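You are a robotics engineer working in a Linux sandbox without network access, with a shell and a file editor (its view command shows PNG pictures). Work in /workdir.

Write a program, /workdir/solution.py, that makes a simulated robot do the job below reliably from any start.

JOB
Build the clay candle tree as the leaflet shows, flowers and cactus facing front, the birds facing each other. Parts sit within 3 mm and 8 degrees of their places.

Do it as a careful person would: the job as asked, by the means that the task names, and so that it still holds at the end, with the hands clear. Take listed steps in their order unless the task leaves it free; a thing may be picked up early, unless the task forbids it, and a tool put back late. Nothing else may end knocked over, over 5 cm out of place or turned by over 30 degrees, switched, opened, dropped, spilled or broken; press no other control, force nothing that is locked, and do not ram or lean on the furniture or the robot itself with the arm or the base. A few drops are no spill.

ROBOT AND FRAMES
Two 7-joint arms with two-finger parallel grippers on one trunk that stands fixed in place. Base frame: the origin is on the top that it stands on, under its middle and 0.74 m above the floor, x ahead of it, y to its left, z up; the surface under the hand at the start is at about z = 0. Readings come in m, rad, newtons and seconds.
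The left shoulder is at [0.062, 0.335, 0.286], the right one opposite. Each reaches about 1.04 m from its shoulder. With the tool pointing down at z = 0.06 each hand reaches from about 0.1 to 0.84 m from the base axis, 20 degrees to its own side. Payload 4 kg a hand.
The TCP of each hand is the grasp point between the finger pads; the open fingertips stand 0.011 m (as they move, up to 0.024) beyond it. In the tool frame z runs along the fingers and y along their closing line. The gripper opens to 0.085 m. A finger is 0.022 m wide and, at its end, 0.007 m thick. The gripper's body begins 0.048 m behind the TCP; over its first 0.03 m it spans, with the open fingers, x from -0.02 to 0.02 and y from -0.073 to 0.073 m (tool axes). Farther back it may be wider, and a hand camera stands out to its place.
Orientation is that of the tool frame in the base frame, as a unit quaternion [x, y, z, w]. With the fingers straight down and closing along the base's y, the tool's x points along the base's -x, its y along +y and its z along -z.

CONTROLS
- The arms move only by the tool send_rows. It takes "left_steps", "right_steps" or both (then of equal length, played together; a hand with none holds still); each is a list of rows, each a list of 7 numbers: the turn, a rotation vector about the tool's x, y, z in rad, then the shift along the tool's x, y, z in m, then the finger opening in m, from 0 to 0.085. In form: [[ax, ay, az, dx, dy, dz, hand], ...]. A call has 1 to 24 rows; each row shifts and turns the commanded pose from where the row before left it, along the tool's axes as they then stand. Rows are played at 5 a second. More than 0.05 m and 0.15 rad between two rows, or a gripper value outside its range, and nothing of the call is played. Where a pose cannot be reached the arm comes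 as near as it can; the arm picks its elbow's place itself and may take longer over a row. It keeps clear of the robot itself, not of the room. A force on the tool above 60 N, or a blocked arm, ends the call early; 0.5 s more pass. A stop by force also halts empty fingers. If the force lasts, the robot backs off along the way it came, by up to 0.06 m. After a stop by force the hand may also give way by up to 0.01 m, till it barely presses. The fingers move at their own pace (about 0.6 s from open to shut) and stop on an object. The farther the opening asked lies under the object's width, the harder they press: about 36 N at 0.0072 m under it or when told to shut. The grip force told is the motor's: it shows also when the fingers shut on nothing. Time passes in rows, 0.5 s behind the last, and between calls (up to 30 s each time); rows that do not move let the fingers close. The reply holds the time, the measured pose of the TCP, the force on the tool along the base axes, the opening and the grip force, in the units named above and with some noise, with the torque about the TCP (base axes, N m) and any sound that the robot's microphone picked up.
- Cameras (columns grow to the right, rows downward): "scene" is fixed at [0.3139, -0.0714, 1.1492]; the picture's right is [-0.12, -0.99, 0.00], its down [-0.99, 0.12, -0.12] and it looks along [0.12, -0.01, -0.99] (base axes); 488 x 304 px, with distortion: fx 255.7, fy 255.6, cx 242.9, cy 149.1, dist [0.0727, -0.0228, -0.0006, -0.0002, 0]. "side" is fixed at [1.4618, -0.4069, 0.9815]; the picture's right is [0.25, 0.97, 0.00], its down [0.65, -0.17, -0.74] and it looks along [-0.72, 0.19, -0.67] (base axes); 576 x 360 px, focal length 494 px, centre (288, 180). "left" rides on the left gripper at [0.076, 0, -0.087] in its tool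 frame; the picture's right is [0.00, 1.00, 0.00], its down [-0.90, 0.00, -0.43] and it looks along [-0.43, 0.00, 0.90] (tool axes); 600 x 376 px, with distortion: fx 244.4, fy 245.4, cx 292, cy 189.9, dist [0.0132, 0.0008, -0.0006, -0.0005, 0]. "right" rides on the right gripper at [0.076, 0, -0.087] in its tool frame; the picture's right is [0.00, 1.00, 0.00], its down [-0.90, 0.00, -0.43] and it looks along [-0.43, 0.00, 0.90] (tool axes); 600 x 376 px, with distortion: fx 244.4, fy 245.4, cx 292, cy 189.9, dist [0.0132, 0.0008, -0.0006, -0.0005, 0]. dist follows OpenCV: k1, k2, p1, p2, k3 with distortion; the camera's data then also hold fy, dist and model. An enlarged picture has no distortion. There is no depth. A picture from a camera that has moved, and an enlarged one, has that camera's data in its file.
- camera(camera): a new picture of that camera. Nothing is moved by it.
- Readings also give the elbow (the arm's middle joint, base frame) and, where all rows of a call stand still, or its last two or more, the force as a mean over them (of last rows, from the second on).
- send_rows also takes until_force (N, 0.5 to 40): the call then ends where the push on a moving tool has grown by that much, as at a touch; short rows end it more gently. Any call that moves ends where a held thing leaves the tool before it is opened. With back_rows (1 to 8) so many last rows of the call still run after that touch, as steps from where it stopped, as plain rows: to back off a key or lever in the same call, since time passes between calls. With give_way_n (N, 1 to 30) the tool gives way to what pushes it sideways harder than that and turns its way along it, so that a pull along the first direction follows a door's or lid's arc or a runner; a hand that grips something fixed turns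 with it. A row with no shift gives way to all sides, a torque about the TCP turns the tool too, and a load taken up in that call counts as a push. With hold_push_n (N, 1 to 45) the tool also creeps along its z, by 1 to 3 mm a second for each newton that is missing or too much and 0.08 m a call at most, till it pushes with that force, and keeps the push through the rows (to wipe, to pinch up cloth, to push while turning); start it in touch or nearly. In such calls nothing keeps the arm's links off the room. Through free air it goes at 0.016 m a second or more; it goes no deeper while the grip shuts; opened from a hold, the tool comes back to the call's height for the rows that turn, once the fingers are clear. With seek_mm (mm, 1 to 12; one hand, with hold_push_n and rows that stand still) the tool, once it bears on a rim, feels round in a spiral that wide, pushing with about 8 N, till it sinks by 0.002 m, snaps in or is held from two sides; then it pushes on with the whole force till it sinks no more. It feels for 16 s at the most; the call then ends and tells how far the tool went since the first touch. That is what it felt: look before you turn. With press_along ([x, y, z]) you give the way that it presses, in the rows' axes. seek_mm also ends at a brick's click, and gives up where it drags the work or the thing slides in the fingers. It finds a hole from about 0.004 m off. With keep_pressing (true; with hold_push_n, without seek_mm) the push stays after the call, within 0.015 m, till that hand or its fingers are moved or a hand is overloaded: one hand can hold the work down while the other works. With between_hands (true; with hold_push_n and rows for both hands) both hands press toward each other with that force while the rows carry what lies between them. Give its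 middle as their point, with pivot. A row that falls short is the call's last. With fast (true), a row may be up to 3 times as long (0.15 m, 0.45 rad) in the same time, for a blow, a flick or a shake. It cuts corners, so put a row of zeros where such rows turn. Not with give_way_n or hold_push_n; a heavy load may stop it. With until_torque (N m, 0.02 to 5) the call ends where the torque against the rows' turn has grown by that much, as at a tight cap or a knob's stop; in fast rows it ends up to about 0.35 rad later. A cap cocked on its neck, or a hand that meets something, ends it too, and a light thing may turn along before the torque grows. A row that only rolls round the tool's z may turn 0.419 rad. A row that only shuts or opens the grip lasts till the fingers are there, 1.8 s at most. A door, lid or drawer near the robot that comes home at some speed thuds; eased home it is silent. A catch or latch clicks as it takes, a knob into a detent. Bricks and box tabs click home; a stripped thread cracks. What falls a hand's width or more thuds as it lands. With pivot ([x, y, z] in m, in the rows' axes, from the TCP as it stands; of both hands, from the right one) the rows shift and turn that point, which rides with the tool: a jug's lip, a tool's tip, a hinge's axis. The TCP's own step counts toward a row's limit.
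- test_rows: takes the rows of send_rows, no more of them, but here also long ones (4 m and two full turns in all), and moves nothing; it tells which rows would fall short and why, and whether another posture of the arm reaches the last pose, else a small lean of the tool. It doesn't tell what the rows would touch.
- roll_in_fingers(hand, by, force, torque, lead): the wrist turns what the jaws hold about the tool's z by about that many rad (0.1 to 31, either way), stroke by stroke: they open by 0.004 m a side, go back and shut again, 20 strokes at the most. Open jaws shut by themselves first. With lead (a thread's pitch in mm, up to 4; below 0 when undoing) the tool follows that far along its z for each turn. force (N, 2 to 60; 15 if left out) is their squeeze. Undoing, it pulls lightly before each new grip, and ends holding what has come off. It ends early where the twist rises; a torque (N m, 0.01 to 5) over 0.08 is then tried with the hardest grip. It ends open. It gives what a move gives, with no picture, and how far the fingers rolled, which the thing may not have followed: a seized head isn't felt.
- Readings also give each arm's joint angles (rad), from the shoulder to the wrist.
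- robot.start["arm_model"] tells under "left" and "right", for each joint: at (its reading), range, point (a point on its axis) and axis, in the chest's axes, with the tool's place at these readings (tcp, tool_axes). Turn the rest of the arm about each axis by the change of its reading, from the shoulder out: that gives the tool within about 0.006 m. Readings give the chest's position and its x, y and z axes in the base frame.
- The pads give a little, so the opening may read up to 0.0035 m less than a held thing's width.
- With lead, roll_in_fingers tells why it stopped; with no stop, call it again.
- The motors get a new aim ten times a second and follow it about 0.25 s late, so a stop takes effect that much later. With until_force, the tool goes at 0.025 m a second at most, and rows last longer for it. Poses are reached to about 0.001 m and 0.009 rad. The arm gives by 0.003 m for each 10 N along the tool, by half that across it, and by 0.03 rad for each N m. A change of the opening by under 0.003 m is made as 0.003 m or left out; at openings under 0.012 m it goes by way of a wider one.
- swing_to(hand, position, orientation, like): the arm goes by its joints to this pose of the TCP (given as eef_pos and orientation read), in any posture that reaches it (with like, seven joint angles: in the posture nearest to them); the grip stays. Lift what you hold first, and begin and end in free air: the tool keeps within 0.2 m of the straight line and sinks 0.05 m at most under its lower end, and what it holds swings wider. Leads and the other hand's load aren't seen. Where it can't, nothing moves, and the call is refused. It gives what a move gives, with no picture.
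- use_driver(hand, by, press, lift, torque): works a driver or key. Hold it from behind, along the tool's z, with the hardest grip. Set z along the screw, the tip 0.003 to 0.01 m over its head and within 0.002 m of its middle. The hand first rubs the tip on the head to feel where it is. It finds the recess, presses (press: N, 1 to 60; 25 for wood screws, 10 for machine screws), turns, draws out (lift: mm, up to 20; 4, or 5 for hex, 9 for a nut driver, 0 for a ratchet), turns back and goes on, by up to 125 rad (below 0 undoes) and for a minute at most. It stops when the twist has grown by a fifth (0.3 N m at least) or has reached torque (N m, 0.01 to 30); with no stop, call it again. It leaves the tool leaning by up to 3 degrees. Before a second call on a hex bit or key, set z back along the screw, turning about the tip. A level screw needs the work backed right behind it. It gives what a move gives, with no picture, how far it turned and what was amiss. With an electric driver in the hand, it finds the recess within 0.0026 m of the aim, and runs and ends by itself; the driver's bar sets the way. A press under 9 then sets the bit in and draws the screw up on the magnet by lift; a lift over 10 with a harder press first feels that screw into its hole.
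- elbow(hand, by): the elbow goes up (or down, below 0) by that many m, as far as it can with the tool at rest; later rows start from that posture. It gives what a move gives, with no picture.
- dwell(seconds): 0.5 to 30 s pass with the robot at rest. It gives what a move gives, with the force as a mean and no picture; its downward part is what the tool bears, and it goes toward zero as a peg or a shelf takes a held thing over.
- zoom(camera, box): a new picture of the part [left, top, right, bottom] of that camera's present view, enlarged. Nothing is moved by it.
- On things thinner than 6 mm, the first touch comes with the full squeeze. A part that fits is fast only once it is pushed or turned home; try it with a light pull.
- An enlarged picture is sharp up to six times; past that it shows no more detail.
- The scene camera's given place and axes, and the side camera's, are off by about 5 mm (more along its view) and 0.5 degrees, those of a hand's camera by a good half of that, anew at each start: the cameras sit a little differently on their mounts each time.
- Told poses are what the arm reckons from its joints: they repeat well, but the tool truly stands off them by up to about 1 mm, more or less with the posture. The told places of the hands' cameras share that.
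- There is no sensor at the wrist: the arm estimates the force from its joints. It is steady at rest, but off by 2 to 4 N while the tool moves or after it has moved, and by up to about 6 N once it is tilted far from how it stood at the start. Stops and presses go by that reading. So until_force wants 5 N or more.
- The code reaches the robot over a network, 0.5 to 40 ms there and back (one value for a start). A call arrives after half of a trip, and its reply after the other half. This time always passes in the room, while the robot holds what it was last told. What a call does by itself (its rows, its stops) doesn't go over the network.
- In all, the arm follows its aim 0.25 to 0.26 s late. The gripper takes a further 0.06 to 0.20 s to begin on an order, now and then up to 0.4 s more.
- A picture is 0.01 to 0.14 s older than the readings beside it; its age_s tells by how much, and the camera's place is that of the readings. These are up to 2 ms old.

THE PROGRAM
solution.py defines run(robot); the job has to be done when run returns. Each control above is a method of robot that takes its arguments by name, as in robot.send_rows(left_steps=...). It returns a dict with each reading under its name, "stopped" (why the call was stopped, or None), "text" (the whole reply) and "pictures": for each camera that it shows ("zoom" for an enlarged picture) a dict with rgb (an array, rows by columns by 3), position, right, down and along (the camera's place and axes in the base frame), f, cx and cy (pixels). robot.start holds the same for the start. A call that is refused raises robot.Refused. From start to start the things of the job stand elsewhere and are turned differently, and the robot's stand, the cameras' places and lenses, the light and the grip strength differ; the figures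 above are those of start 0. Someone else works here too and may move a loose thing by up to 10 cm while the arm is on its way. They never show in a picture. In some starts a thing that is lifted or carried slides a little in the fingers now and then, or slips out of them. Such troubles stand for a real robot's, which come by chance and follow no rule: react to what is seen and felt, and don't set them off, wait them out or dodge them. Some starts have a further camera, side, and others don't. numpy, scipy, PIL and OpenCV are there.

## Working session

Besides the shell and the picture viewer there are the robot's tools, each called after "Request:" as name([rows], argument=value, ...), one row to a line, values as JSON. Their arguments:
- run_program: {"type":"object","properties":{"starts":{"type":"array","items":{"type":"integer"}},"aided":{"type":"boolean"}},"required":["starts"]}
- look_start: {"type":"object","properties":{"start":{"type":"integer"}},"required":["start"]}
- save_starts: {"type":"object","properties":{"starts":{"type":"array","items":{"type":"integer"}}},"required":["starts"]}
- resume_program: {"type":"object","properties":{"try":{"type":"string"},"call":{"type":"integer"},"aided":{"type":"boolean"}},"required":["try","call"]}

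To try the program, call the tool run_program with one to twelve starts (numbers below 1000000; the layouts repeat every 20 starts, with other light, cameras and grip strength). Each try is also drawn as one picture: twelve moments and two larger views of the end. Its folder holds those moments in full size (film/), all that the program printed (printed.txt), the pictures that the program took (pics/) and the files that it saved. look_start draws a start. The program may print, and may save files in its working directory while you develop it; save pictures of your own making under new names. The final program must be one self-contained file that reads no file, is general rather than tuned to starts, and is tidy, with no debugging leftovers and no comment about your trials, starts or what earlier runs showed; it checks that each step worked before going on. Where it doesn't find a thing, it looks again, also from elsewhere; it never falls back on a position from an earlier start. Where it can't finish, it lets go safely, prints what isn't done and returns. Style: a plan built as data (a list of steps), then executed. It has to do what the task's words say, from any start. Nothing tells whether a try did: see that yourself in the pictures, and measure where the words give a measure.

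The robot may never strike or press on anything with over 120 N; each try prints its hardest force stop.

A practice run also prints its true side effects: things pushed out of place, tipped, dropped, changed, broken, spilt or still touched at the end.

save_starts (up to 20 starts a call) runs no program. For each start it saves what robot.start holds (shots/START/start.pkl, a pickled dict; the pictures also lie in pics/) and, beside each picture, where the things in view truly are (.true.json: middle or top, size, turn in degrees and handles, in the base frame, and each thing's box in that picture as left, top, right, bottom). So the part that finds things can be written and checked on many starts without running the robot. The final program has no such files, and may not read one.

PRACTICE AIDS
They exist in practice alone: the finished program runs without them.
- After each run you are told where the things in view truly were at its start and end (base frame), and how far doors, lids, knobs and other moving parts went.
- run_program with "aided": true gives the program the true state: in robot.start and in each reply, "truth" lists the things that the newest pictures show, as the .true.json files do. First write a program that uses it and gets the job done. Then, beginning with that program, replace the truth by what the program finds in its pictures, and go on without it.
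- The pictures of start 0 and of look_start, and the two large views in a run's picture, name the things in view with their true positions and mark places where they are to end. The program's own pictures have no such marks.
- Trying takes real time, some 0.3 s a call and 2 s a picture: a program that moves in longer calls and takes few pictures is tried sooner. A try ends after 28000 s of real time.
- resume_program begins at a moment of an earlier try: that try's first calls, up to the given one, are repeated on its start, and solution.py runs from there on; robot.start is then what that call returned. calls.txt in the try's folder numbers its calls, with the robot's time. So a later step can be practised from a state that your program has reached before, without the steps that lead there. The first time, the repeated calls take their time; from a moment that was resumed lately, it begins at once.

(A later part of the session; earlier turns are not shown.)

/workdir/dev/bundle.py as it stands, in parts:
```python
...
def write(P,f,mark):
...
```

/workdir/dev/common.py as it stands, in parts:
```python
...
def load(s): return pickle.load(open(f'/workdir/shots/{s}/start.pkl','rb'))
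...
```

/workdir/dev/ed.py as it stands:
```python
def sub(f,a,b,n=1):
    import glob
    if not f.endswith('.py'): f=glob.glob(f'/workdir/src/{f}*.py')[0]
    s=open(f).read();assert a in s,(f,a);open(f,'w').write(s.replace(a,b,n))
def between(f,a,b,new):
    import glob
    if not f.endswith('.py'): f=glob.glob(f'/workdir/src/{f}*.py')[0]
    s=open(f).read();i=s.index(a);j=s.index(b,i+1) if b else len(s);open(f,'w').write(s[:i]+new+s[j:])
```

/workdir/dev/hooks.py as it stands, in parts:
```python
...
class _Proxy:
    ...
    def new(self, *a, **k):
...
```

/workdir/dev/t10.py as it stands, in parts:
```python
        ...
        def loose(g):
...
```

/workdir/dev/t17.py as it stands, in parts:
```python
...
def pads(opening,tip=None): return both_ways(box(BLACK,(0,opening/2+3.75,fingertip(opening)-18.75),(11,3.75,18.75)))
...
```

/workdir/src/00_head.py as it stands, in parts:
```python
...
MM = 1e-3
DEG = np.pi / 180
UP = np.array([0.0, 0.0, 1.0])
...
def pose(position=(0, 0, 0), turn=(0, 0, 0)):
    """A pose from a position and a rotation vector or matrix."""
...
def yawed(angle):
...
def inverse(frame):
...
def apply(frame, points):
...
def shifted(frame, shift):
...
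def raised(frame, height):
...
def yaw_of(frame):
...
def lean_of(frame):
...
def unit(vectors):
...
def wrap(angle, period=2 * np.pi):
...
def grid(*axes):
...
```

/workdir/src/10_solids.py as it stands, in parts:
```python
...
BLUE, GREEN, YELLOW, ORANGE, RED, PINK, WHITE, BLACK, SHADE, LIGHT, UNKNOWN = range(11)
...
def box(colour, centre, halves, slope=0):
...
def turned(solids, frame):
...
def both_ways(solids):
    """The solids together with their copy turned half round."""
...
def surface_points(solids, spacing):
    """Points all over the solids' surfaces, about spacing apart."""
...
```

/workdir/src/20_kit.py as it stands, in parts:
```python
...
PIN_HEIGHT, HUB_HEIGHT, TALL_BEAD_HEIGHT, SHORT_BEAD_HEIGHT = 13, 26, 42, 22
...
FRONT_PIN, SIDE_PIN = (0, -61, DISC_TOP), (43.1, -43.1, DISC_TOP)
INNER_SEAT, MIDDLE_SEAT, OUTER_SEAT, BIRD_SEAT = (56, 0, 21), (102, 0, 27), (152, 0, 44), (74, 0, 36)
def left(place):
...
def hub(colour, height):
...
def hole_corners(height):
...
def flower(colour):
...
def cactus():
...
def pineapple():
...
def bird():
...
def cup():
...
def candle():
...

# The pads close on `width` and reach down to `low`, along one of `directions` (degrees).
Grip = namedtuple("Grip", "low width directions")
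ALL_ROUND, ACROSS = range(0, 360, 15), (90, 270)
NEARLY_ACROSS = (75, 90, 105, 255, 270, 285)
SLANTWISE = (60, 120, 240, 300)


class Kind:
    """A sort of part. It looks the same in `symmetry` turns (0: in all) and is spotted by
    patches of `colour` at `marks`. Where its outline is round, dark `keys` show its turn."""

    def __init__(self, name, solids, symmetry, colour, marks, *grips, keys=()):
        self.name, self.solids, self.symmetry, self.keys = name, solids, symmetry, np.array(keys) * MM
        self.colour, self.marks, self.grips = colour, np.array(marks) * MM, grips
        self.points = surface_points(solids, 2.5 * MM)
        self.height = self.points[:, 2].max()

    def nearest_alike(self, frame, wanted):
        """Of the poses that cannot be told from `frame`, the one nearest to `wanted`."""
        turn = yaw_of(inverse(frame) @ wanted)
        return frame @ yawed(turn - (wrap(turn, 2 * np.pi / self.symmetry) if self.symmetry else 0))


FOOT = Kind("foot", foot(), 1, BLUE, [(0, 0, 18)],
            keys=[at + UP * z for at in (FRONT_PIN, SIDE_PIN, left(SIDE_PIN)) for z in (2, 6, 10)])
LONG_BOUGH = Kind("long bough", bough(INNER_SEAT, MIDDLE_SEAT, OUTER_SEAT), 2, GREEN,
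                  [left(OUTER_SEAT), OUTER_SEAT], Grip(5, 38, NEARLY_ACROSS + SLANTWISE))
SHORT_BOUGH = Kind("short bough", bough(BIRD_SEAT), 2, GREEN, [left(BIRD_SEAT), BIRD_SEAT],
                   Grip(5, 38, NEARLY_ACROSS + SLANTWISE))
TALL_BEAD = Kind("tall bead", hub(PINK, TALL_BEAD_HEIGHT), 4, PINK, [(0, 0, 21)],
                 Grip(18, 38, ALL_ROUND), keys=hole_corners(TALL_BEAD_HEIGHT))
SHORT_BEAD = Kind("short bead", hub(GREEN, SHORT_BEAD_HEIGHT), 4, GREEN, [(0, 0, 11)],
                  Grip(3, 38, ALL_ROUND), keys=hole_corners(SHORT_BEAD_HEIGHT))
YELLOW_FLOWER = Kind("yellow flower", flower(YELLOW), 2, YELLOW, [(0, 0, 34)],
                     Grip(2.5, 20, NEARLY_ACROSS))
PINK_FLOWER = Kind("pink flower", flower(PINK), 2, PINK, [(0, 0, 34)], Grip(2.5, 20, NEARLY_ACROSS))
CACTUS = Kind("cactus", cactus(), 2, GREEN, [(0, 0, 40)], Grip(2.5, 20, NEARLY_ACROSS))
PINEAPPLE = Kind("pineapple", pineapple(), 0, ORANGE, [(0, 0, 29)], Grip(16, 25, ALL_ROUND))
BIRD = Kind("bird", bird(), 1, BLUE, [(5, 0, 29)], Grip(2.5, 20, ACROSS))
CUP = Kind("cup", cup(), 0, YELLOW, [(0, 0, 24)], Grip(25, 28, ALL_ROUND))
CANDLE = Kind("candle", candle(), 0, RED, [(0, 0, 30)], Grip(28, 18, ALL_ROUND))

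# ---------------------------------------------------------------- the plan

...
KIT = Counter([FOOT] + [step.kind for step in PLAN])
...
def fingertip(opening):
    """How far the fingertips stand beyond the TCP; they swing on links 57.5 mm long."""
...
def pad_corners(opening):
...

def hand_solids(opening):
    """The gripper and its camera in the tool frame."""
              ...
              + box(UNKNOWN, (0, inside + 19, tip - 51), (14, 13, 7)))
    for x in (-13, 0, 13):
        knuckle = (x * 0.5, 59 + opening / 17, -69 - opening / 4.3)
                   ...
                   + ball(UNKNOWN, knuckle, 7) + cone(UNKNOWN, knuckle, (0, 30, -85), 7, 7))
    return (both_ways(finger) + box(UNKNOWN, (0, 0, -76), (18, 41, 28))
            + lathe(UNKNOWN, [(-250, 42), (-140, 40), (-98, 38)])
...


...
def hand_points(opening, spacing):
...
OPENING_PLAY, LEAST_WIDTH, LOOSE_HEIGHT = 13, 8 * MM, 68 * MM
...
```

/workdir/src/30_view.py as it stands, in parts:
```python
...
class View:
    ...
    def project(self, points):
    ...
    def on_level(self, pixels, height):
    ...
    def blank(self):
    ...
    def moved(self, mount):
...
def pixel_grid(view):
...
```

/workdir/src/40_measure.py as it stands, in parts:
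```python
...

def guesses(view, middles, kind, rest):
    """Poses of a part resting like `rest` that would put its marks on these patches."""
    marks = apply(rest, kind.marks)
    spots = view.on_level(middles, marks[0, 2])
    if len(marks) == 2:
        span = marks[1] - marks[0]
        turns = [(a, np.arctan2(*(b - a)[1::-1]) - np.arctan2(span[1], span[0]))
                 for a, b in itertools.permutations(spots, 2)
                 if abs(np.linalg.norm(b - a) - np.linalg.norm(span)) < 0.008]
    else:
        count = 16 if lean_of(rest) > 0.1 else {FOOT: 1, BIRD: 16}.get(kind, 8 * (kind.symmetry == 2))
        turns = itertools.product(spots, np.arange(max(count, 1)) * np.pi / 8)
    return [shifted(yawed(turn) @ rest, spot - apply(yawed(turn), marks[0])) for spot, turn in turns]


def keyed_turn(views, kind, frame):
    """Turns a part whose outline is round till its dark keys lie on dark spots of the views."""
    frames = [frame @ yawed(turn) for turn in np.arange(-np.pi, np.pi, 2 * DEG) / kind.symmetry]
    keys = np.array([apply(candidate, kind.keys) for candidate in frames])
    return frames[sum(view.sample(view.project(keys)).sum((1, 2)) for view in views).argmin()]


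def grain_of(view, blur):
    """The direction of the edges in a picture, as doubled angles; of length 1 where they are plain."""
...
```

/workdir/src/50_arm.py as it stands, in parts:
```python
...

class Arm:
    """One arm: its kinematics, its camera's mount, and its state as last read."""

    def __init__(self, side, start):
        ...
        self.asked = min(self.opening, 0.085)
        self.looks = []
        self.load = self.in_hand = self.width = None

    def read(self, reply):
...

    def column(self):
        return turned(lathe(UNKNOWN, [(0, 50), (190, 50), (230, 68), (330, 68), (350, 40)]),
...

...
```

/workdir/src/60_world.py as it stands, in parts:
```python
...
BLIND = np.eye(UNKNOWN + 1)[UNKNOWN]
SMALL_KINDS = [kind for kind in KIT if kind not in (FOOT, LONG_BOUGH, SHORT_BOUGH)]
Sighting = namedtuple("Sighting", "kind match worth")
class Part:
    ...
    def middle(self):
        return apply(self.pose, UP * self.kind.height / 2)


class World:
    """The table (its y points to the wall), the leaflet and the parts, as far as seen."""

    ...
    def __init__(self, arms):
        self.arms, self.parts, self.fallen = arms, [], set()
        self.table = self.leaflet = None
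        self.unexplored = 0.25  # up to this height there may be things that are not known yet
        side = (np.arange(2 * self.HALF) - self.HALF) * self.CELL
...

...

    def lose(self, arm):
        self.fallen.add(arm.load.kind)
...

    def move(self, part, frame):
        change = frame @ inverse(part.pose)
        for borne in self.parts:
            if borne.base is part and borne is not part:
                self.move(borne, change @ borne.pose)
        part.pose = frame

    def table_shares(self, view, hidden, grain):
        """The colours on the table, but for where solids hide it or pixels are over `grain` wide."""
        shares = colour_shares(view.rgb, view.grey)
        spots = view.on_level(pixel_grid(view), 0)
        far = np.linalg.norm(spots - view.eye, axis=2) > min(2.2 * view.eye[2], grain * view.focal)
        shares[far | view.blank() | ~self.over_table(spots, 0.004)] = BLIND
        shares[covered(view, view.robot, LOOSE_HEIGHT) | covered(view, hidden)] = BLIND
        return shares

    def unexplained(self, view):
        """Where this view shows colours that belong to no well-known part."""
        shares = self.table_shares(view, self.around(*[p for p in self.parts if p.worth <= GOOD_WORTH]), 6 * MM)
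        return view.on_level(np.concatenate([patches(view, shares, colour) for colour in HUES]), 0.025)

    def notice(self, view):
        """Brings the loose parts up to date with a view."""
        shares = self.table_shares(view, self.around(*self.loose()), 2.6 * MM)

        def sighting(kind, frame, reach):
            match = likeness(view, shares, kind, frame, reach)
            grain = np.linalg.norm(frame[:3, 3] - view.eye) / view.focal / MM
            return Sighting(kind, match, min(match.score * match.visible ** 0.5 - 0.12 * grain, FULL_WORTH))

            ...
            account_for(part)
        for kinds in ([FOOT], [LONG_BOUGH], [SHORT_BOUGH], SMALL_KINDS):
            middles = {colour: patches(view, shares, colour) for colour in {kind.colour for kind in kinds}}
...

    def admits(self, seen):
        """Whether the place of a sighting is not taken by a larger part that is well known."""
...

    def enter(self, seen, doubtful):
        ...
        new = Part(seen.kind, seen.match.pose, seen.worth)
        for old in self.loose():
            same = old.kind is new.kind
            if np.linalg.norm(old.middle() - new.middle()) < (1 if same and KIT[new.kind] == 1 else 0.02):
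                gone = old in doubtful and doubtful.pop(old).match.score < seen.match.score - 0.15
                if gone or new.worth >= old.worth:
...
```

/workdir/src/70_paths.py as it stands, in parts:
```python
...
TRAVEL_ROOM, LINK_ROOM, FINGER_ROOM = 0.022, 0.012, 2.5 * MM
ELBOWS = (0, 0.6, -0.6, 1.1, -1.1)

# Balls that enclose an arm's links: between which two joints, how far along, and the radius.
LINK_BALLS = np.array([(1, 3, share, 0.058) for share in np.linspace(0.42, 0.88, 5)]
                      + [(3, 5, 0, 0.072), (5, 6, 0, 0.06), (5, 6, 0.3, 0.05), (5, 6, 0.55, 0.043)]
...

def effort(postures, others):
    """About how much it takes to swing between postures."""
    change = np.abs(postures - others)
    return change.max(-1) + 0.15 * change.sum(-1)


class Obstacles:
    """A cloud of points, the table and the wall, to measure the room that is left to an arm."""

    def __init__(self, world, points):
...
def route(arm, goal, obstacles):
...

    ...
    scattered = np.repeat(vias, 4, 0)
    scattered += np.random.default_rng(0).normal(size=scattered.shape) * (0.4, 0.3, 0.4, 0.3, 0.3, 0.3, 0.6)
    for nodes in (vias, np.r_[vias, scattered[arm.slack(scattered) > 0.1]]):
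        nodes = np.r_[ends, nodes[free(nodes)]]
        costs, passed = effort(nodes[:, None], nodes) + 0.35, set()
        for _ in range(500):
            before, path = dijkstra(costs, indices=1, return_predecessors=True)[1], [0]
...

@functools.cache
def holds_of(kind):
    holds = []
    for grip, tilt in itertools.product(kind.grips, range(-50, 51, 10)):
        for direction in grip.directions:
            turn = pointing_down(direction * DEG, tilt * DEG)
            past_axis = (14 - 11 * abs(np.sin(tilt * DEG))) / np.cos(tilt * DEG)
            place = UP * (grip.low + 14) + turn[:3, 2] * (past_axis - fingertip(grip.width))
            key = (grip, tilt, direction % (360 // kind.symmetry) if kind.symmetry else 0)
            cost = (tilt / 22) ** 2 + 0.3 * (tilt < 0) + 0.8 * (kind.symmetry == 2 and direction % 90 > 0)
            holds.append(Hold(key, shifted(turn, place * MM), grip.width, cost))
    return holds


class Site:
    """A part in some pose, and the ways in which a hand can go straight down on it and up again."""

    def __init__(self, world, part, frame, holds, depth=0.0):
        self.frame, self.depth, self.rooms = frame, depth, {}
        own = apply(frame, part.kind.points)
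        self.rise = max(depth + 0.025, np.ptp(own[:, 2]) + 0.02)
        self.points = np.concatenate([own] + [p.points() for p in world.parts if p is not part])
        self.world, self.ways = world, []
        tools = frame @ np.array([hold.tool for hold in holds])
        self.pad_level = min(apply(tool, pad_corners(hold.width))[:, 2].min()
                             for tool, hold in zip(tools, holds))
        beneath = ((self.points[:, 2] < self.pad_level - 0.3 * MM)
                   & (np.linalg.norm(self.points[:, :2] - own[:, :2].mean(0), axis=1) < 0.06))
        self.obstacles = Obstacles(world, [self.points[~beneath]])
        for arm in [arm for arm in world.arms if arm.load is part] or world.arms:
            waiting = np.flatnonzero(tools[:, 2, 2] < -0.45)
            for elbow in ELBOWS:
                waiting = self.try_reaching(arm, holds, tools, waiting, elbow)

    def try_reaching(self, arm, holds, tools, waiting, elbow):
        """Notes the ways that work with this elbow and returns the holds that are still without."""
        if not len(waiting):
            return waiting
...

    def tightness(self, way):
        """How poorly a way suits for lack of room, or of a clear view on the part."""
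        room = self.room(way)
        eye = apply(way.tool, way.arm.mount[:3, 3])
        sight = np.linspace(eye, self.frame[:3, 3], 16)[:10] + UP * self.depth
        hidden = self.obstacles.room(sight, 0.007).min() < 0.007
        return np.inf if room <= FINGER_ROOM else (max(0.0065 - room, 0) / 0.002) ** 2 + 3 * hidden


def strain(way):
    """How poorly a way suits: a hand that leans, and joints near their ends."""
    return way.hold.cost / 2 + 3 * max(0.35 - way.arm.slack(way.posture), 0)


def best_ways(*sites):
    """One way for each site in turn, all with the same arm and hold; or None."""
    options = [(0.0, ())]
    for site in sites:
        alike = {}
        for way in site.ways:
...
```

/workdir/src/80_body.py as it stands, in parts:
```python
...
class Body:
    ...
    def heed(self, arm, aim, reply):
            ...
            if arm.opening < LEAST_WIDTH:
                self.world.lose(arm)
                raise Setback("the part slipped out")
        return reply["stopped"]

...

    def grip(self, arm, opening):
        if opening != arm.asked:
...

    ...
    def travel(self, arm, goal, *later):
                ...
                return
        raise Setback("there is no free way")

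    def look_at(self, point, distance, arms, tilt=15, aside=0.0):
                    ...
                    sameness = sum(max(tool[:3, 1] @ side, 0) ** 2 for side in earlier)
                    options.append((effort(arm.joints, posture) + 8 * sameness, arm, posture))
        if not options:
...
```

View /tmp/m.png

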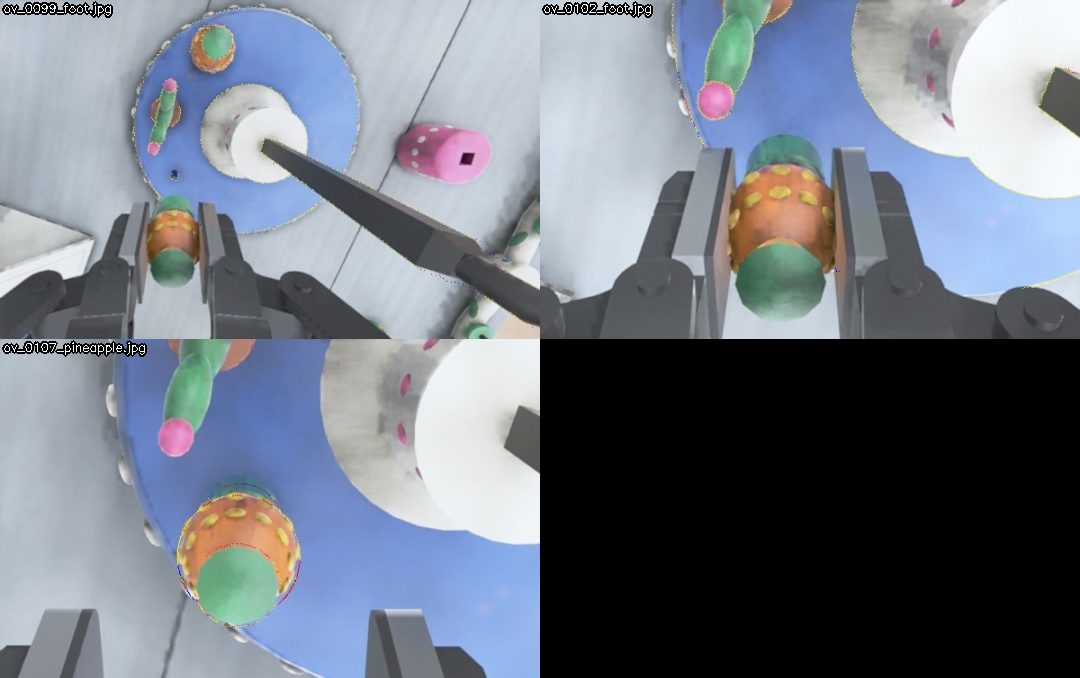

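```bash
cd /workdir; mkdir -p old && cp -r src old/src_012; cat > /tmp/p.py <<'E'
from ed import *
# ---- kit
between('20','# The pads close on `width`','# ---------------------------------------------------------------- the plan','''# The pads close on `width` and reach down to `low`, along one of `directions` (degrees).
Grip = namedtuple("Grip", "low width directions")
ALL_ROUND, ACROSS = range(0, 360, 15), (90, 270)
NEARLY_ACROSS = (75, 90, 105, 255, 270, 285)
ROUGHLY_ACROSS = NEARLY_ACROSS + (60, 120, 240, 300)


def tipped(points, heading, lean):
    """The pose of a part that lies on the table, fallen by `lean` toward `heading` (degrees)."""
    turn = pose(turn=(0, lean * DEG, 0)) @ yawed(-heading * DEG)
    return raised(turn, -apply(turn, points)[:, 2].min())


class Kind:
    """A sort of part, which looks the same in `symmetry` turns (0: in all).

    It is spotted by patches of `colour` at `marks`; where its outline is round, dark `keys` show
    its turn. It can fall over in the ways of `falls`, and is then taken at its `waist` (height, width).
    """

    def __init__(self, name, solids, symmetry, colour, marks, grip=None, waist=None, falls=(), keys=()):
        self.name, self.solids, self.symmetry, self.colour = name, solids, symmetry, colour
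        self.marks, self.keys, self.grip, self.waist = np.array(marks) * MM, np.array(keys) * MM, grip, waist
        self.points = surface_points(solids, 2.5 * MM)
        self.height = self.points[:, 2].max()
        self.falls = [tipped(self.points, *fall) for fall in falls]

    def nearest_alike(self, frame, wanted):
        """Of the poses that cannot be told from `frame`, the one nearest to `wanted`."""
        turn = yaw_of(inverse(frame) @ wanted)
        return frame @ yawed(turn - (wrap(turn, 2 * np.pi / self.symmetry) if self.symmetry else 0))


def bough_kind(name, seats, falls):
    return Kind(name, bough(*seats), 2, GREEN, [*map(left, seats), *seats],
                Grip(5, 38, ROUGHLY_ACROSS), (33, 37), falls)


def bead_kind(name, colour, height, low):
    return Kind(name, hub(colour, height), 4, colour, [(0, 0, height / 2)],
                Grip(low, 38, ALL_ROUND), (height / 2, 38), [(90, 90)], hole_corners(height))


def flower_kind(name, colour):
    return Kind(name, flower(colour), 2, colour, [(0, 0, 34)],
                Grip(2.5, 20, NEARLY_ACROSS), (3, 20), [(90, 101)])


FOOT = Kind("foot", foot(), 1, BLUE, [(0, 0, 18)],
            keys=[at + UP * z for at in (FRONT_PIN, SIDE_PIN, left(SIDE_PIN)) for z in (2, 6, 10)])
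LONG_BOUGH = bough_kind("long bough", [INNER_SEAT, MIDDLE_SEAT, OUTER_SEAT], [(90, 90), (90, 102)])
SHORT_BOUGH = bough_kind("short bough", [BIRD_SEAT], [(90, 90), (90, 106), (90, 122)])
TALL_BEAD = bead_kind("tall bead", PINK, TALL_BEAD_HEIGHT, 18)
SHORT_BEAD = bead_kind("short bead", GREEN, SHORT_BEAD_HEIGHT, 3)
YELLOW_FLOWER = flower_kind("yellow flower", YELLOW)
PINK_FLOWER = flower_kind("pink flower", PINK)
CACTUS = Kind("cactus", cactus(), 2, GREEN, [(0, 0, 40)],
              Grip(2.5, 20, NEARLY_ACROSS), (8, 20), [(90, 98)])
PINEAPPLE = Kind("pineapple", pineapple(), 0, ORANGE, [(0, 0, 29)],
                 Grip(16, 25, ALL_ROUND), (28, 25), [(90, 85)])
BIRD = Kind("bird", bird(), 1, BLUE, [(5, 0, 29)],
            Grip(2.5, 20, ACROSS), (2, 20), [(86, 88), (274, 88)])
CUP = Kind("cup", cup(), 0, YELLOW, [(0, 0, 24)],
           Grip(25, 28, ALL_ROUND), (21.5, 42), [(90, 60), (90, 117), (90, 180)])
CANDLE = Kind("candle", candle(), 0, RED, [(0, 0, 30)], Grip(28, 18, ALL_ROUND), (32, 18), [(90, 90)])
BOUGHS = (LONG_BOUGH, SHORT_BOUGH)


''')
between('20','def hand_solids','    for x in (-13, 0, 13)','''def pads(opening, colour):
    return both_ways(box(colour, (0, opening / 2 + 3.75, fingertip(opening) - 18.75), (11, 3.75, 18.75)))


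def hand_solids(opening):
    """The gripper and its camera in the tool frame, beginning with the two pads."""
    inside, tip = opening / 2, fingertip(opening)
    finger = (box(UNKNOWN, (0, inside + 10, tip - 26), (8, 4, 19.5))
              + box(UNKNOWN, (0, inside + 10, tip - 46), (19, 8, 8))
              + box(UNKNOWN, (0, inside + 19, tip - 51), (14, 13, 7)))
''')
sub('20','return (both_ways(finger) + box','return (pads(opening, UNKNOWN) + both_ways(finger) + box')
# ---- guesses
between('40','def guesses','def keyed_turn','''def guesses(view, middles, kind, rest):
    """Poses of a part resting like `rest` that would put its marks on these patches."""
    marks = apply(rest, kind.marks)
    spots = np.array([view.on_level(middles, mark[2]) for mark in marks])

    def frame_for(turn, mark, spot):
        return shifted(yawed(turn) @ rest, spot - apply(yawed(turn), mark))

    if len(marks) == 1:
        count = 16 if kind is BIRD or 0.1 < lean_of(rest) < 3 else 8 if kind.symmetry == 2 else 1
        return [frame_for(turn * np.pi / 8, marks[0], spot) for spot in spots[0] for turn in range(count)]
    frames = []
    for one, other in itertools.combinations(range(len(marks)), 2):
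        span = (marks[other] - marks[one]) @ (1, 1j, 0)
        spans = (spots[other] - spots[one][:, None]) @ (1, 1j, 0)
        for first, second in np.argwhere(np.abs(np.abs(spans) - abs(span)) < 0.01) if abs(span) > 0.14 else []:
            frames.append(frame_for(np.angle(spans[first, second] / span), (marks[one] + marks[other]) / 2,
                                    (spots[one, first] + spots[other, second]) / 2))
    misses = [np.linalg.norm(spots - apply(frame, marks)[:, None], axis=2).min(1) for frame in frames]
    return [frames[number] for number in np.argsort([np.minimum(miss, 0.015).sum() for miss in misses])[:12]]


''')
# ---- arm
sub('50','''        self.looks = []
        self.load = self.in_hand = self.width = None
''','''        self.looks, self.shunned = [], []  # where it has looked from, and postures that have failed
        self.load = self.in_hand = self.width = self.as_taken = None
        self.clear_height = None  # set while the hand is down among things
''')
sub('50','''    def column(self):''','''    def mistrust(self, posture):
        return sum(6 for failed in self.shunned if effort(failed, posture) < 0.6)

    def column(self):''')
sub('50','''

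class Arm:''','''

def effort(postures, others):
    """About how much it takes to swing between postures."""
    change = np.abs(postures - others)
    return change.max(-1) + 0.15 * change.sum(-1)


class Arm:''')
between('70','def effort','class Obstacles','')
# ---- world
sub('60','[kind for kind in KIT if kind not in (FOOT, LONG_BOUGH, SHORT_BOUGH)]','[kind for kind in KIT if kind not in (FOOT, *BOUGHS)]')
sub('60','''        return apply(self.pose, UP * self.kind.height / 2)
''','''        return apply(self.pose, UP * self.kind.height / 2)

    def upright(self):
        return lean_of(self.pose) < 0.3
''')
sub('60','''        self.arms, self.parts, self.fallen = arms, [], set()
        self.table = self.leaflet = None
''','''        self.arms, self.parts, self.built = arms, [], {}
        self.table = self.leaflet = None
        self.missed = []  # parts that have gone from the hand or from their place
        self.upset = False  # whether parts may have fallen over
''')
between('60','    def lose(self, arm)','    def move(','''    def miss(self, part):
        """Strikes off a part that is not where it should be, and all that was built on it."""
        for borne in self.borne_by(part):
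            self.miss(borne)
        self.forget(part)
        self.built = {name: other for name, other in self.built.items() if other is not part}
        self.missed.append(part)

    def borne_by(self, part):
        return [other for other in self.parts if other.base is part and other is not part]

    def seat(self, step):
        """The pose that a step's part takes on its base, as that stands."""
        return self.built[step.base].pose @ pose(np.multiply(step.place, MM), UP * step.turn * DEG)

    def build_in(self, part, step):
        part.base, part.step, self.built[step.name] = self.built[step.base], step, part
        self.move(part, self.seat(step))

''')
sub('60','''        for borne in self.parts:
            if borne.base is part and borne is not part:
                self.move(borne, change @ borne.pose)
''','''        for borne in self.borne_by(part):
            self.move(borne, change @ borne.pose)
''')
between('60','    def table_shares','    def notice','''    def table_shares(self, view, hidden, grain):
        """The colours on the table, but for where solids hide it or pixels are over `grain` wide.

        Where a part may show against the floor, only colours that the floor lacks are told.
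        """
        shares = colour_shares(view.rgb, view.grey)
        spots, tops = (view.on_level(pixel_grid(view), height) for height in (0, 0.05))
        far = np.linalg.norm(spots - view.eye, axis=2) > min(2.2 * view.eye[2], grain * view.focal)
        relative = view.rgb / view.grey
        glaring = (shares[..., [GREEN, PINK]].max(2) > 0.3) | (relative.min(2) < 0.4 * relative.max(2))
        told = self.over_table(spots, 0.004) | (glaring & self.over_table(tops, -0.03))
        shares[far | view.blank() | ~told] = BLIND
        shares[covered(view, view.robot, LOOSE_HEIGHT) | covered(view, hidden)] = BLIND
        return shares

    def unexplained(self, view, colours=HUES):
        """Where this view shows colours that belong to no well-known part."""
        known = self.around(*[part for part in self.parts if part.worth <= GOOD_WORTH])
        shares = self.table_shares(view, known, 6 * MM)
        return view.on_level(np.concatenate([patches(view, shares, colour) for colour in colours]), 0.025)

''')
between('60','        for kinds in ([FOOT]','    def admits','''        for kinds in ([FOOT] * (not self.built), [LONG_BOUGH], [SHORT_BOUGH], SMALL_KINDS):
            kinds = [kind for kind in kinds if KIT[kind] > sum(p.kind is kind for p in self.built.values())]
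            middles = {colour: patches(view, shares, colour) for colour in {kind.colour for kind in kinds}}
            found = [sighting(kind, frame, 0.02 if kind is FOOT else 0.006) for kind in kinds
                     for rest in [np.eye(4)] + kind.falls * self.upset
                     for frame in guesses(view, middles[kind.colour], kind, rest)]
            for seen in sorted(found, key=lambda s: -s.match.score):
                if seen.match.score > LEAST_SCORE and seen.match.visible > 0.6:
                    seen = sighting(seen.kind, seen.match.pose, 0.002)
                    if seen.match.score > LEAST_SCORE and seen.match.visible > 0.6 and self.admits(seen):
                        account_for(self.enter(seen, doubtful))
            for part in doubtful:
                if part.kind in kinds and doubtful[part].match.score > 0.4:
                    account_for(part)
        self.parts = [part for part in self.parts if part not in doubtful
                      or doubtful[part].match.score > 0.3 or doubtful[part].match.visible < 0.8]

''')
between('60','        for old in self.loose():\n            same','                gone =','''        for old in self.loose():
            large = old.kind is new.kind and new.kind not in SMALL_KINDS
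            if np.linalg.norm(old.middle() - new.middle()) < (1 if large else 0.02):
''')
sub('60','''    def admits(self, seen):''','''    def follow_tree(self, view):
        """Moves the tree to where this view shows its foot, if that is plainly another place."""
        foot = self.built["foot"]
        shares = self.table_shares(view, self.around(foot, *self.built.values()), 2.6 * MM)
        frames = guesses(view, patches(view, shares, BLUE), FOOT, yawed(yaw_of(foot.pose)))
        here, *elsewhere = [likeness(view, shares, FOOT, frame, 0.02) for frame in [foot.pose] + frames]
        best = max([here] + elsewhere, key=lambda match: match.score)
        if best.score > LEAST_SCORE and best.visible > 0.6:
            self.move(foot, best.pose)

    def admits(self, seen):''')
# ---- paths
sub('70','''    scattered += np.random.default_rng(0).normal(size=scattered.shape) * (0.4, 0.3, 0.4, 0.3, 0.3, 0.3, 0.6)
''','''    scattered = np.r_[scattered, np.repeat(ends, 60, 0)]
    spread = np.where(np.arange(len(scattered)) < 4 * len(vias), 1, 0.35)[:, None] * SCATTER
    scattered += np.random.default_rng(len(arm.shunned)).normal(size=scattered.shape) * spread
''')
sub('70','for _ in range(500):','for _ in range(250):')
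sub('70','ELBOWS = (0, 0.6, -0.6, 1.1, -1.1)\n','ELBOWS = (0, 0.6, -0.6, 1.1, -1.1)\nSCATTER = np.array([0.4, 0.3, 0.4, 0.3, 0.3, 0.3, 0.6])\nMOST_TILT = 76 * DEG\n')
between('70','@functools.cache\ndef holds_of','class Site','''@functools.cache
def holds_of(kind):
    """The holds on a part that stands upright."""
    holds, (low, width, directions) = [], kind.grip
    for direction, tilt in itertools.product(directions, range(-50, 51, 10)):
        turn = pointing_down(direction * DEG, tilt * DEG)
        past_axis = (14 - 11 * abs(np.sin(tilt * DEG))) / np.cos(tilt * DEG)
        place = UP * (low + 14) + turn[:3, 2] * (past_axis - fingertip(width))
        key = (tilt, direction % (360 // kind.symmetry) if kind.symmetry else 0)
        cost = (tilt / 22) ** 2 + 0.3 * (tilt < 0) + 0.8 * (kind.symmetry == 2 and direction % 90 > 0)
        holds.append(Hold(key, shifted(turn, place * MM), width, cost))
    return holds


def side_holds(part):
    """The holds on a part that has fallen over, with the camera toward the part's top."""
    (height, width), axis = part.kind.waist, part.pose[:3, 2]
    heading = np.arctan2(axis[1], axis[0])
    directions = np.multiply(ALL_ROUND, DEG) if axis[2] < -0.95 else heading + np.array([-90, 90]) * DEG
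    holds, level = [], part.points()[:, 2].min()
    for direction, tilt in itertools.product(directions, np.arange(-20, 51, 5) * DEG):
        turn = pointing_down(direction, tilt)
        tool = shifted(turn, apply(part.pose, UP * height * MM) - turn[:3, 2] * fingertip(width) * MM)
        past_axis = (apply(tool, pad_corners(width))[:, 2].min() - level - MM) / np.cos(tilt)
        slant = np.arccos(-turn[:3, 2] @ axis)
        if past_axis > 2 * MM and slant > 55 * DEG and turn[:3, 0] @ axis > 0.1:
            tool = inverse(part.pose) @ tool @ pose(UP * min(past_axis, 12 * MM))
            holds.append(Hold(len(holds), tool, width, ((slant / DEG - 70) / 12) ** 2))
    return holds


def holds_now(arm, turns, width):
    """The hold that an arm has on its load, as it comes out in these turns (degrees) of the load."""
    return [Hold(None, yawed(turn * DEG) @ inverse(arm.in_hand), width, 0) for turn in turns]


''')
sub('70','waiting = np.flatnonzero(tools[:, 2, 2] < -0.45)','waiting = np.flatnonzero(-tools[:, 2, 2] > np.cos(MOST_TILT + 0.1))')
between('70','    def tightness','def best_ways','''    def tightness(self, way):
        """How poorly a way suits for lack of room, of a clear view on the part, or of a way up."""
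        room = self.room(way)
        if room <= FINGER_ROOM:
            return np.inf
        eye = apply(way.tool, way.arm.mount[:3, 3])
        sight = np.linspace(eye, self.frame[:3, 3], 16)[:10] + UP * self.depth
        hidden = self.obstacles.room(sight, 0.007).min() < 0.007
        hand = apply(raised(way.tool, self.rise), hand_points(way.hold.width, 8))
        roofed = any(self.obstacles.room(hand + UP * rise, 0.008).min() < 0.008 for rise in (0.04, 0.08, 0.14))
        return (max(0.0065 - room, 0) / 0.002) ** 2 + 3 * hidden + 2 * roofed


def strain(way):
    """How poorly a way suits: a hand that leans, joints near their ends, an earlier failure."""
    return way.hold.cost / 2 + 3 * max(0.35 - way.arm.slack(way.posture), 0) + way.arm.mistrust(way.posture)


''')
open('/workdir/src/70_paths.py','a').write('''

def stands_for(world, arm):
    """Poses in which the load could be put on a free part of the table, the handiest first.

    It stands upright in them if the hand can lean that far.
    """
    part, tool = arm.load, inverse(arm.in_hand)
    excess = max(np.arccos(np.clip(-tool[2, 2], -1, 1)) - MOST_TILT, 0)
    rest = pose(turn=unit(np.cross(UP, tool[:3, 2])) * (excess > 5 * DEG) * excess)
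    lowest = apply(rest @ tool, hand_points(arm.width, 3.5))[:, 2].min() - 1.5 * MM
    rest = raised(rest, -min(apply(rest, part.kind.points)[:, 2].min(), lowest))
    clouds = [other.points() for other in world.parts if other is not part]
    standing = Obstacles(world, clouds).tree.data
    taken = cKDTree(standing[standing[:, 2] < 0.25, :2])
    options = []
    for x, y, turn in grid(np.arange(-12, 13) * 0.05, np.arange(-6, 7) * 0.05, np.arange(12) * 30 * DEG):
        frame = world.table @ pose((x, y, 0), UP * turn) @ rest
        points = apply(frame, part.kind.points[::25])
        room = taken.query(points[:, :2], distance_upper_bound=0.08)[0].min()
        if room > 0.03 and world.over_table(points, 0.04).all():
            away = np.linalg.norm(frame[:3, 3] - world.built["foot"].pose[:3, 3])
            options.append((5 * away - 25 * min(room, 0.08), frame))
    costs, frames = map(np.array, zip(*options))
    postures = arm.reach(frames @ tool)
    costs = costs + 0.4 * effort(postures, arm.joints) + np.random.default_rng(0).random(len(costs))
    return frames[np.argsort(costs)[:np.isfinite(costs).sum()]]
''')
# ---- body
sub('80','''                self.world.lose(arm)
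''','''                part, arm.load, self.world.upset = arm.load, None, True
                self.world.miss(part)
''')
sub('80','''    def grip(self, arm, opening):''','''    def rise(self, arm):
        """Takes a hand that is down among things straight up."""
        height, arm.clear_height = arm.clear_height, None
        if height is not None and height > arm.aim[2, 3]:
            self.straight(arm, raised(arm.aim, height - arm.aim[2, 3]))

    def grip(self, arm, opening):''')
sub('80','''        raise Setback("there is no free way")''','''        arm.shunned.append(goal)
        raise Setback("there is no free way")''')
sub('80','options.append((effort(arm.joints, posture) + 8 * sameness, arm, posture))','cost = effort(arm.joints, posture) + 8 * sameness + arm.mistrust(posture)\n                    options.append((cost, arm, posture))')
E
cd dev; PYTHONPATH=. python3 /tmp/p.py
cat > /workdir/src/85_survey.py <<'E'


# ---------------------------------------------------------------- finding and measuring things

GOOD_FIT, LEAST_LIKENESS = 0.45, 0.25
MOST_TURN, MOST_SWAY = 5 * DEG, 1.8 * MM
MOUNT_PLAY = freedom(np.eye(4), (3, 3, 4), (0.4, 0.4, 0.4))
RIGHT, CROOKED, MISSING = range(3)


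def standing_play(shift, turn, lean=0.1):
    return freedom(np.eye(4), (shift, shift, 0.3), (lean, lean, turn))


def level_with(tool):
    """The tool's turn as it would be without its lean."""
    return pointing_down(np.arctan2(tool[1, 1], tool[0, 1]), 0)


def straightening(world, part):
    """The turn about the rod that would bring the bough under a part in line with the foot."""
    bough = part.base
    if bough.kind not in BOUGHS:
        return np.eye(4)
    return bough.pose @ yawed(yaw_of(inverse(bough.pose) @ world.seat(bough.step))) @ inverse(bough.pose)


class Surveyor:
    """Keeps the knowledge of the world true with the hands' cameras."""

    def __init__(self, body):
        self.body, self.world, self.arms = body, body.world, body.arms

    def inspect(self, camera):
        """Takes a wide look, and closer ones at all that is coloured and not yet well known."""
        view = self.body.wide(camera)
        if self.world.unexplored > LOOSE_HEIGHT:
            self.world.find_furniture(view)
        self.world.notice(view)
        spots = self.world.unexplained(view)
        for _ in range(3):
            if not len(spots) or self.world.complete():
                break
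            pixels = view.project(spots)
            together = (np.abs(pixels[:, None] - pixels) < view.size / 8).all(2)
            chosen = together[together.sum(1).argmax()]
            self.world.notice(self.body.enlarged(camera, spots[chosen], 3))
            spots = spots[~chosen]
        return view

    def explore(self, point, distance, arms, *aim):
        """Inspects a place from a new side; the result is the wide view, if an arm got there."""
        arm = self.body.look_at(point, distance, arms, *aim)
        return arm and self.inspect(arm.side)

    def search(self, kind, near=(), count=1):
        """Looks round, from ever new places, till so many loose parts of this kind are known."""
        sweep = [apply(self.world.table, (x, y, 0)) for y in (-0.15, 0.1) for x in (0, 0.35, -0.35)]
        places, followed = [(point, 0.42) for point in [*near, *sweep]], [UP]
        while len(self.world.loose(kind)) < count:
            if not places or len(followed) > 10:
                self.world.upset = True
                raise Setback(f"no {kind.name} is to be seen")
            view = self.explore(*places.pop(0), self.arms)
            for spot in self.world.unexplained(view, [kind.colour])[:2] if view else []:
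                if np.linalg.norm(followed - spot, axis=1).min() > 0.08:
                    followed.append(spot)
                    places.insert(0, (spot, 0.28))

    def look_for_missed(self):
        """Looks for the parts that have gone astray, and over the tree if they may have hit it."""
        missed, self.world.missed = self.world.missed, []
        foot = self.world.built["foot"]
        for part in missed:
            place, count = part.middle() * (1, 1, 0), len(self.world.loose(part.kind)) + 1
            if self.world.upset and np.linalg.norm(place - foot.pose[:3, 3]) < 0.25:
                self.review(list(self.world.built.values()))
            if part.step is None or part.step.name not in self.world.built:
                self.search(part.kind, [place, place], count)

    def calibrate(self, arm):
        """Learns how an arm's camera sits from its finger pads, and from the foot seen from several sides."""
        self.search(FOOT)
        foot = max(self.world.loose(FOOT), key=lambda part: part.worth)
        foot_views, pad_views, openings = [], [], []
        for distance, tilt, aside in ((0.36, 10, -0.55), (0.36, 10, 0.55), (0.3, 35, 0)):
            if self.explore(foot.middle() - UP * 0.03, distance, [arm], tilt, aside):
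                foot_views.append(self.body.enlarged(arm.side, foot.points()))
                pad_views.append(self.body.enlarged(arm.side, corners_of(arm.hand()[:2])))
                openings.append(arm.opening / MM)
                pad_views[-1].frame, pad_views[-1].robot = arm.mount, hand_solids(openings[-1])[2:]
        if len(foot_views) < 2:
            raise Setback("the foot cannot be looked at")
        fit = refine(pad_views, pads(np.mean(openings), BLACK), np.eye(4), FIXED, (), (6, 3, 1.5, 1), MOUNT_PLAY)
        if fit.agreement < GOOD_FIT:
            fit = Fit(None, 0, np.eye(4), MOUNT_PLAY)
        mount, play = arm.mount, fit.mount_free
        for reaches in ((14, 7, 3), (3, 1.5, 1)):
            foot_views, mount = [view.moved(fit.mount) for view in foot_views], mount @ fit.mount
            fit = refine(foot_views, FOOT.solids, foot.pose, freedom(np.eye(4), (12, 12, 0.7), (0, 0, 3)),
                         self.world.around(foot), reaches, play)
            foot.pose = keyed_turn([view.moved(fit.mount) for view in foot_views], FOOT, fit.pose) if reaches[0] > 3 else fit.pose
        if fit.agreement < GOOD_FIT:
            raise Setback("the foot could not be measured")
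        arm.mount, arm.calibrated, foot.worth = mount @ fit.mount, True, 1
        return foot

    def get_ready(self):
        """Learns the furniture, the cameras' mounts and the foot."""
        if self.world.unexplored > LOOSE_HEIGHT:
            for camera in ("scene", "left", "right"):
                self.world.find_furniture(self.body.wide(camera, self.body.robot.start["pictures"][camera]))
            self.explore(apply(self.world.table, (0, 0.1, 0)), 0.5, self.arms)
            self.world.find_furniture(self.body.wide("scene"))
            self.world.unexplored = LOOSE_HEIGHT
        waiting = [arm for arm in self.arms if not arm.calibrated]
        for arm in sorted(waiting, key=lambda arm: np.linalg.norm(arm.tool[:3, 3] - self.world.table[:3, 3])):
            foot = self.calibrate(arm)
        foot.base = self.world.built["foot"] = foot

    def measure(self, part, views, play, reaches=(4, 2, 1), borne=()):
        """Fits a part, with those `borne` by it, to the views, and tells whether that went well."""
        solids = part.kind.solids + [s for other in borne for s in turned(other.solids(), inverse(part.pose))]
        fit = refine(views, solids, part.pose, play, self.world.around(part, *borne), reaches)
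        if fit.agreement > GOOD_FIT:
            self.world.move(part, fit.pose)
        return fit.agreement > GOOD_FIT

    def measure_foot(self, views, *play):
        foot = self.world.built["foot"]
        self.world.move(foot, pose(foot.pose[:3, 3] * (1, 1, 0), UP * yaw_of(foot.pose)))
        on_pins = [part for part in self.world.borne_by(foot) if part.step.depth == PIN_HEIGHT]
        return self.measure(foot, views, *play, borne=[part for part in on_pins if part.kind is not CUP])

    def measure_seated(self, part, views, play, reaches=(4, 2, 1)):
        """Measures a built part, which may be off its seat by `play` (mm, lean and turn in degrees)."""
        seat, (shift, lean, turn) = self.world.seat(part.step), play
        self.world.move(part, seat @ yawed(yaw_of(inverse(seat) @ part.pose)))
        free = freedom(seat, [shift] * 3, (lean, lean, turn * (part.kind.symmetry in (1, 2))))
        return self.measure(part, views, free, reaches)

    def measure_tree(self, views, base):
        """Measures the foot and then, one by one, the parts from there up to `base`."""
        if base.kind is not FOOT:
            self.measure_tree(views, base.base)
            self.measure_seated(base, views, (0.3, 0.3, 1.5))
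        elif not self.measure_foot(views, standing_play(2, 0.5)):
            self.tree_astray = True
            raise Setback("the tree is not where it was")

    def find_tree(self):
        foot = self.world.built["foot"]
        arm = self.body.look_at(foot.middle() - UP * 0.05, 0.45, self.arms)
        if arm:
            self.world.follow_tree(self.body.wide(arm.side))
            view = self.body.enlarged(arm.side, foot.points(), 2)
            self.tree_astray = not self.measure_foot([view], standing_play(12, 4), (14, 7, 3, 1.5))
        if self.tree_astray:
            raise Setback("the tree is not to be found")

    def relocate(self, arm, part):
        """Measures a part from close by, before it is taken."""
        kind, known = part.kind, part.pose
        for _ in range(2):
            view = self.body.enlarged(arm.side, part.points(), 4)
            play = (standing_play(4, 10 * (kind.symmetry in (1, 2))) if part.upright() else
                    np.r_[standing_play(4, 12, 3), freedom(part.pose, (0, 0, 0), (0, 0, 5 * (kind.symmetry in (1, 2))))])
            if self.measure(part, [view], play, (6, 3, 1.5)):
                if len(kind.keys) and part.upright():
                    part.pose = keyed_turn([view], kind, part.pose)
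                    self.measure(part, [view], standing_play(1, 3), (1, 0.7))
                part.worth = FULL_WORTH
                return
            part.worth = 0
            self.world.notice(self.body.wide(arm.side))
            if part not in self.world.parts or part.pose is known:
                break
        self.world.miss(part)
        raise Setback(f"the {kind.name} is not where it was")

    def note_load(self, arm, part):
        """Measures how a part sits between the fingers that have just closed on it, if it does."""
        view = self.body.enlarged(arm.side, part.points())
        play = (freedom(level_with(arm.tool), (0.3, 1.5, 0.3), (0, 0, 8 * bool(part.kind.symmetry)))
                if part.upright() else freedom(np.eye(4), (2, 2, 1), (4, 4, 8)))
        fits = self.measure(part, [view], play, (3, 1.5, 0.8))
        arm.in_hand, arm.as_taken = inverse(arm.tool) @ part.pose, (view, arm.tool, part.pose)
        return fits

    def check_load(self, arm):
        """Follows how the held part has slid in the fingers since it was taken."""
        part, (before, tool, frame) = arm.load, arm.as_taken
        centre = apply(frame, UP * apply(inverse(frame), tool[:3, 3])[2])
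        free = np.r_[freedom(level_with(tool), (1.2, 0.4, 4), (0.7, 4, 0)),
                     freedom(frame, (0, 0, 0), (0, 0, 7 * bool(part.kind.symmetry)))]
        now = self.body.enlarged(arm.side, part.points())
        twist, alike = slide_between(before, now, turned(part.kind.solids, frame), centre, free)
        if alike < LEAST_LIKENESS:
            raise Setback(f"the {part.kind.name} has shifted too far in the fingers")
        arm.in_hand = inverse(tool) @ nudged(pose(centre), twist) @ shifted(frame, -centre)
        part.pose = arm.tool @ arm.in_hand

    def past_load(self, arm, points):
        """An enlarged picture in which the held part counts as a piece of the robot."""
        view = self.body.enlarged(arm.side, points)
        view.robot += arm.load.solids()
        return view

    def bough_yields(self, arm):
        """Whether the load presses the long bough down, which has some play on the rod."""
        bough, place = self.world.built["long bough"], arm.load.pose[:3, 3]
        borne = self.world.borne_by(bough)
        view = self.past_load(arm, bough.points()[np.linalg.norm(bough.points() - place, axis=1) < 0.09])
        solids = turned([s for part in [bough] + borne for s in part.solids()], inverse(bough.pose))
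        fit = refine([view], solids, bough.pose, freedom(bough.pose, [0.3] * 3, (0.5, 3, 0.7)),
                     self.world.around(bough, *borne), (8, 4, 2, 1))
        return fit.agreement < GOOD_FIT or place[2] - apply(fit.pose @ inverse(bough.pose), place)[2] > 3.5 * MM

    def state_of(self, part, view):
        """How a built part looks in a view."""
        if not self.measure_seated(part, [view], (0.6, 1.5, 5), (4, 2, 1.2)):
            return MISSING
        place = part.pose[:3, 3]
        sway = np.linalg.norm(apply(straightening(self.world, part), place) - place)
        turn = abs(yaw_of(inverse(self.world.seat(part.step)) @ part.pose))
        return CROOKED if part.kind not in BOUGHS and (turn > MOST_TURN or sway > MOST_SWAY) else RIGHT

    def review(self, parts):
        """Looks at built parts from several sides till each is seen to sit right.

        Those that are never seen count as missed; the result is those that stand crooked.
        """
        states = {part: MISSING for part in parts if part.step}
        for closer in range(4):
            doubtful = [part for part in states if states[part] != RIGHT]
            if not doubtful:
                break
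            points = np.concatenate([part.points() for part in doubtful])
            arm = self.body.look_at(points.mean(0), 0.3, self.arms, 35 - 10 * closer)
            if not arm:
                continue
            view = self.body.enlarged(arm.side, np.concatenate([part.points() for part in self.world.built.values()]))
            self.measure_tree([view], self.world.built["foot"])
            for part in doubtful:
                near = self.body.enlarged(arm.side, part.points(), 4) if closer else view
                states[part] = min(states[part], self.state_of(part, near))
        for part in states:
            if states[part] == MISSING and part in self.world.parts:
                self.world.upset = True
                self.world.miss(part)
        return [part for part in states if states[part] == CROOKED]
E
```

```text
(no output)
```

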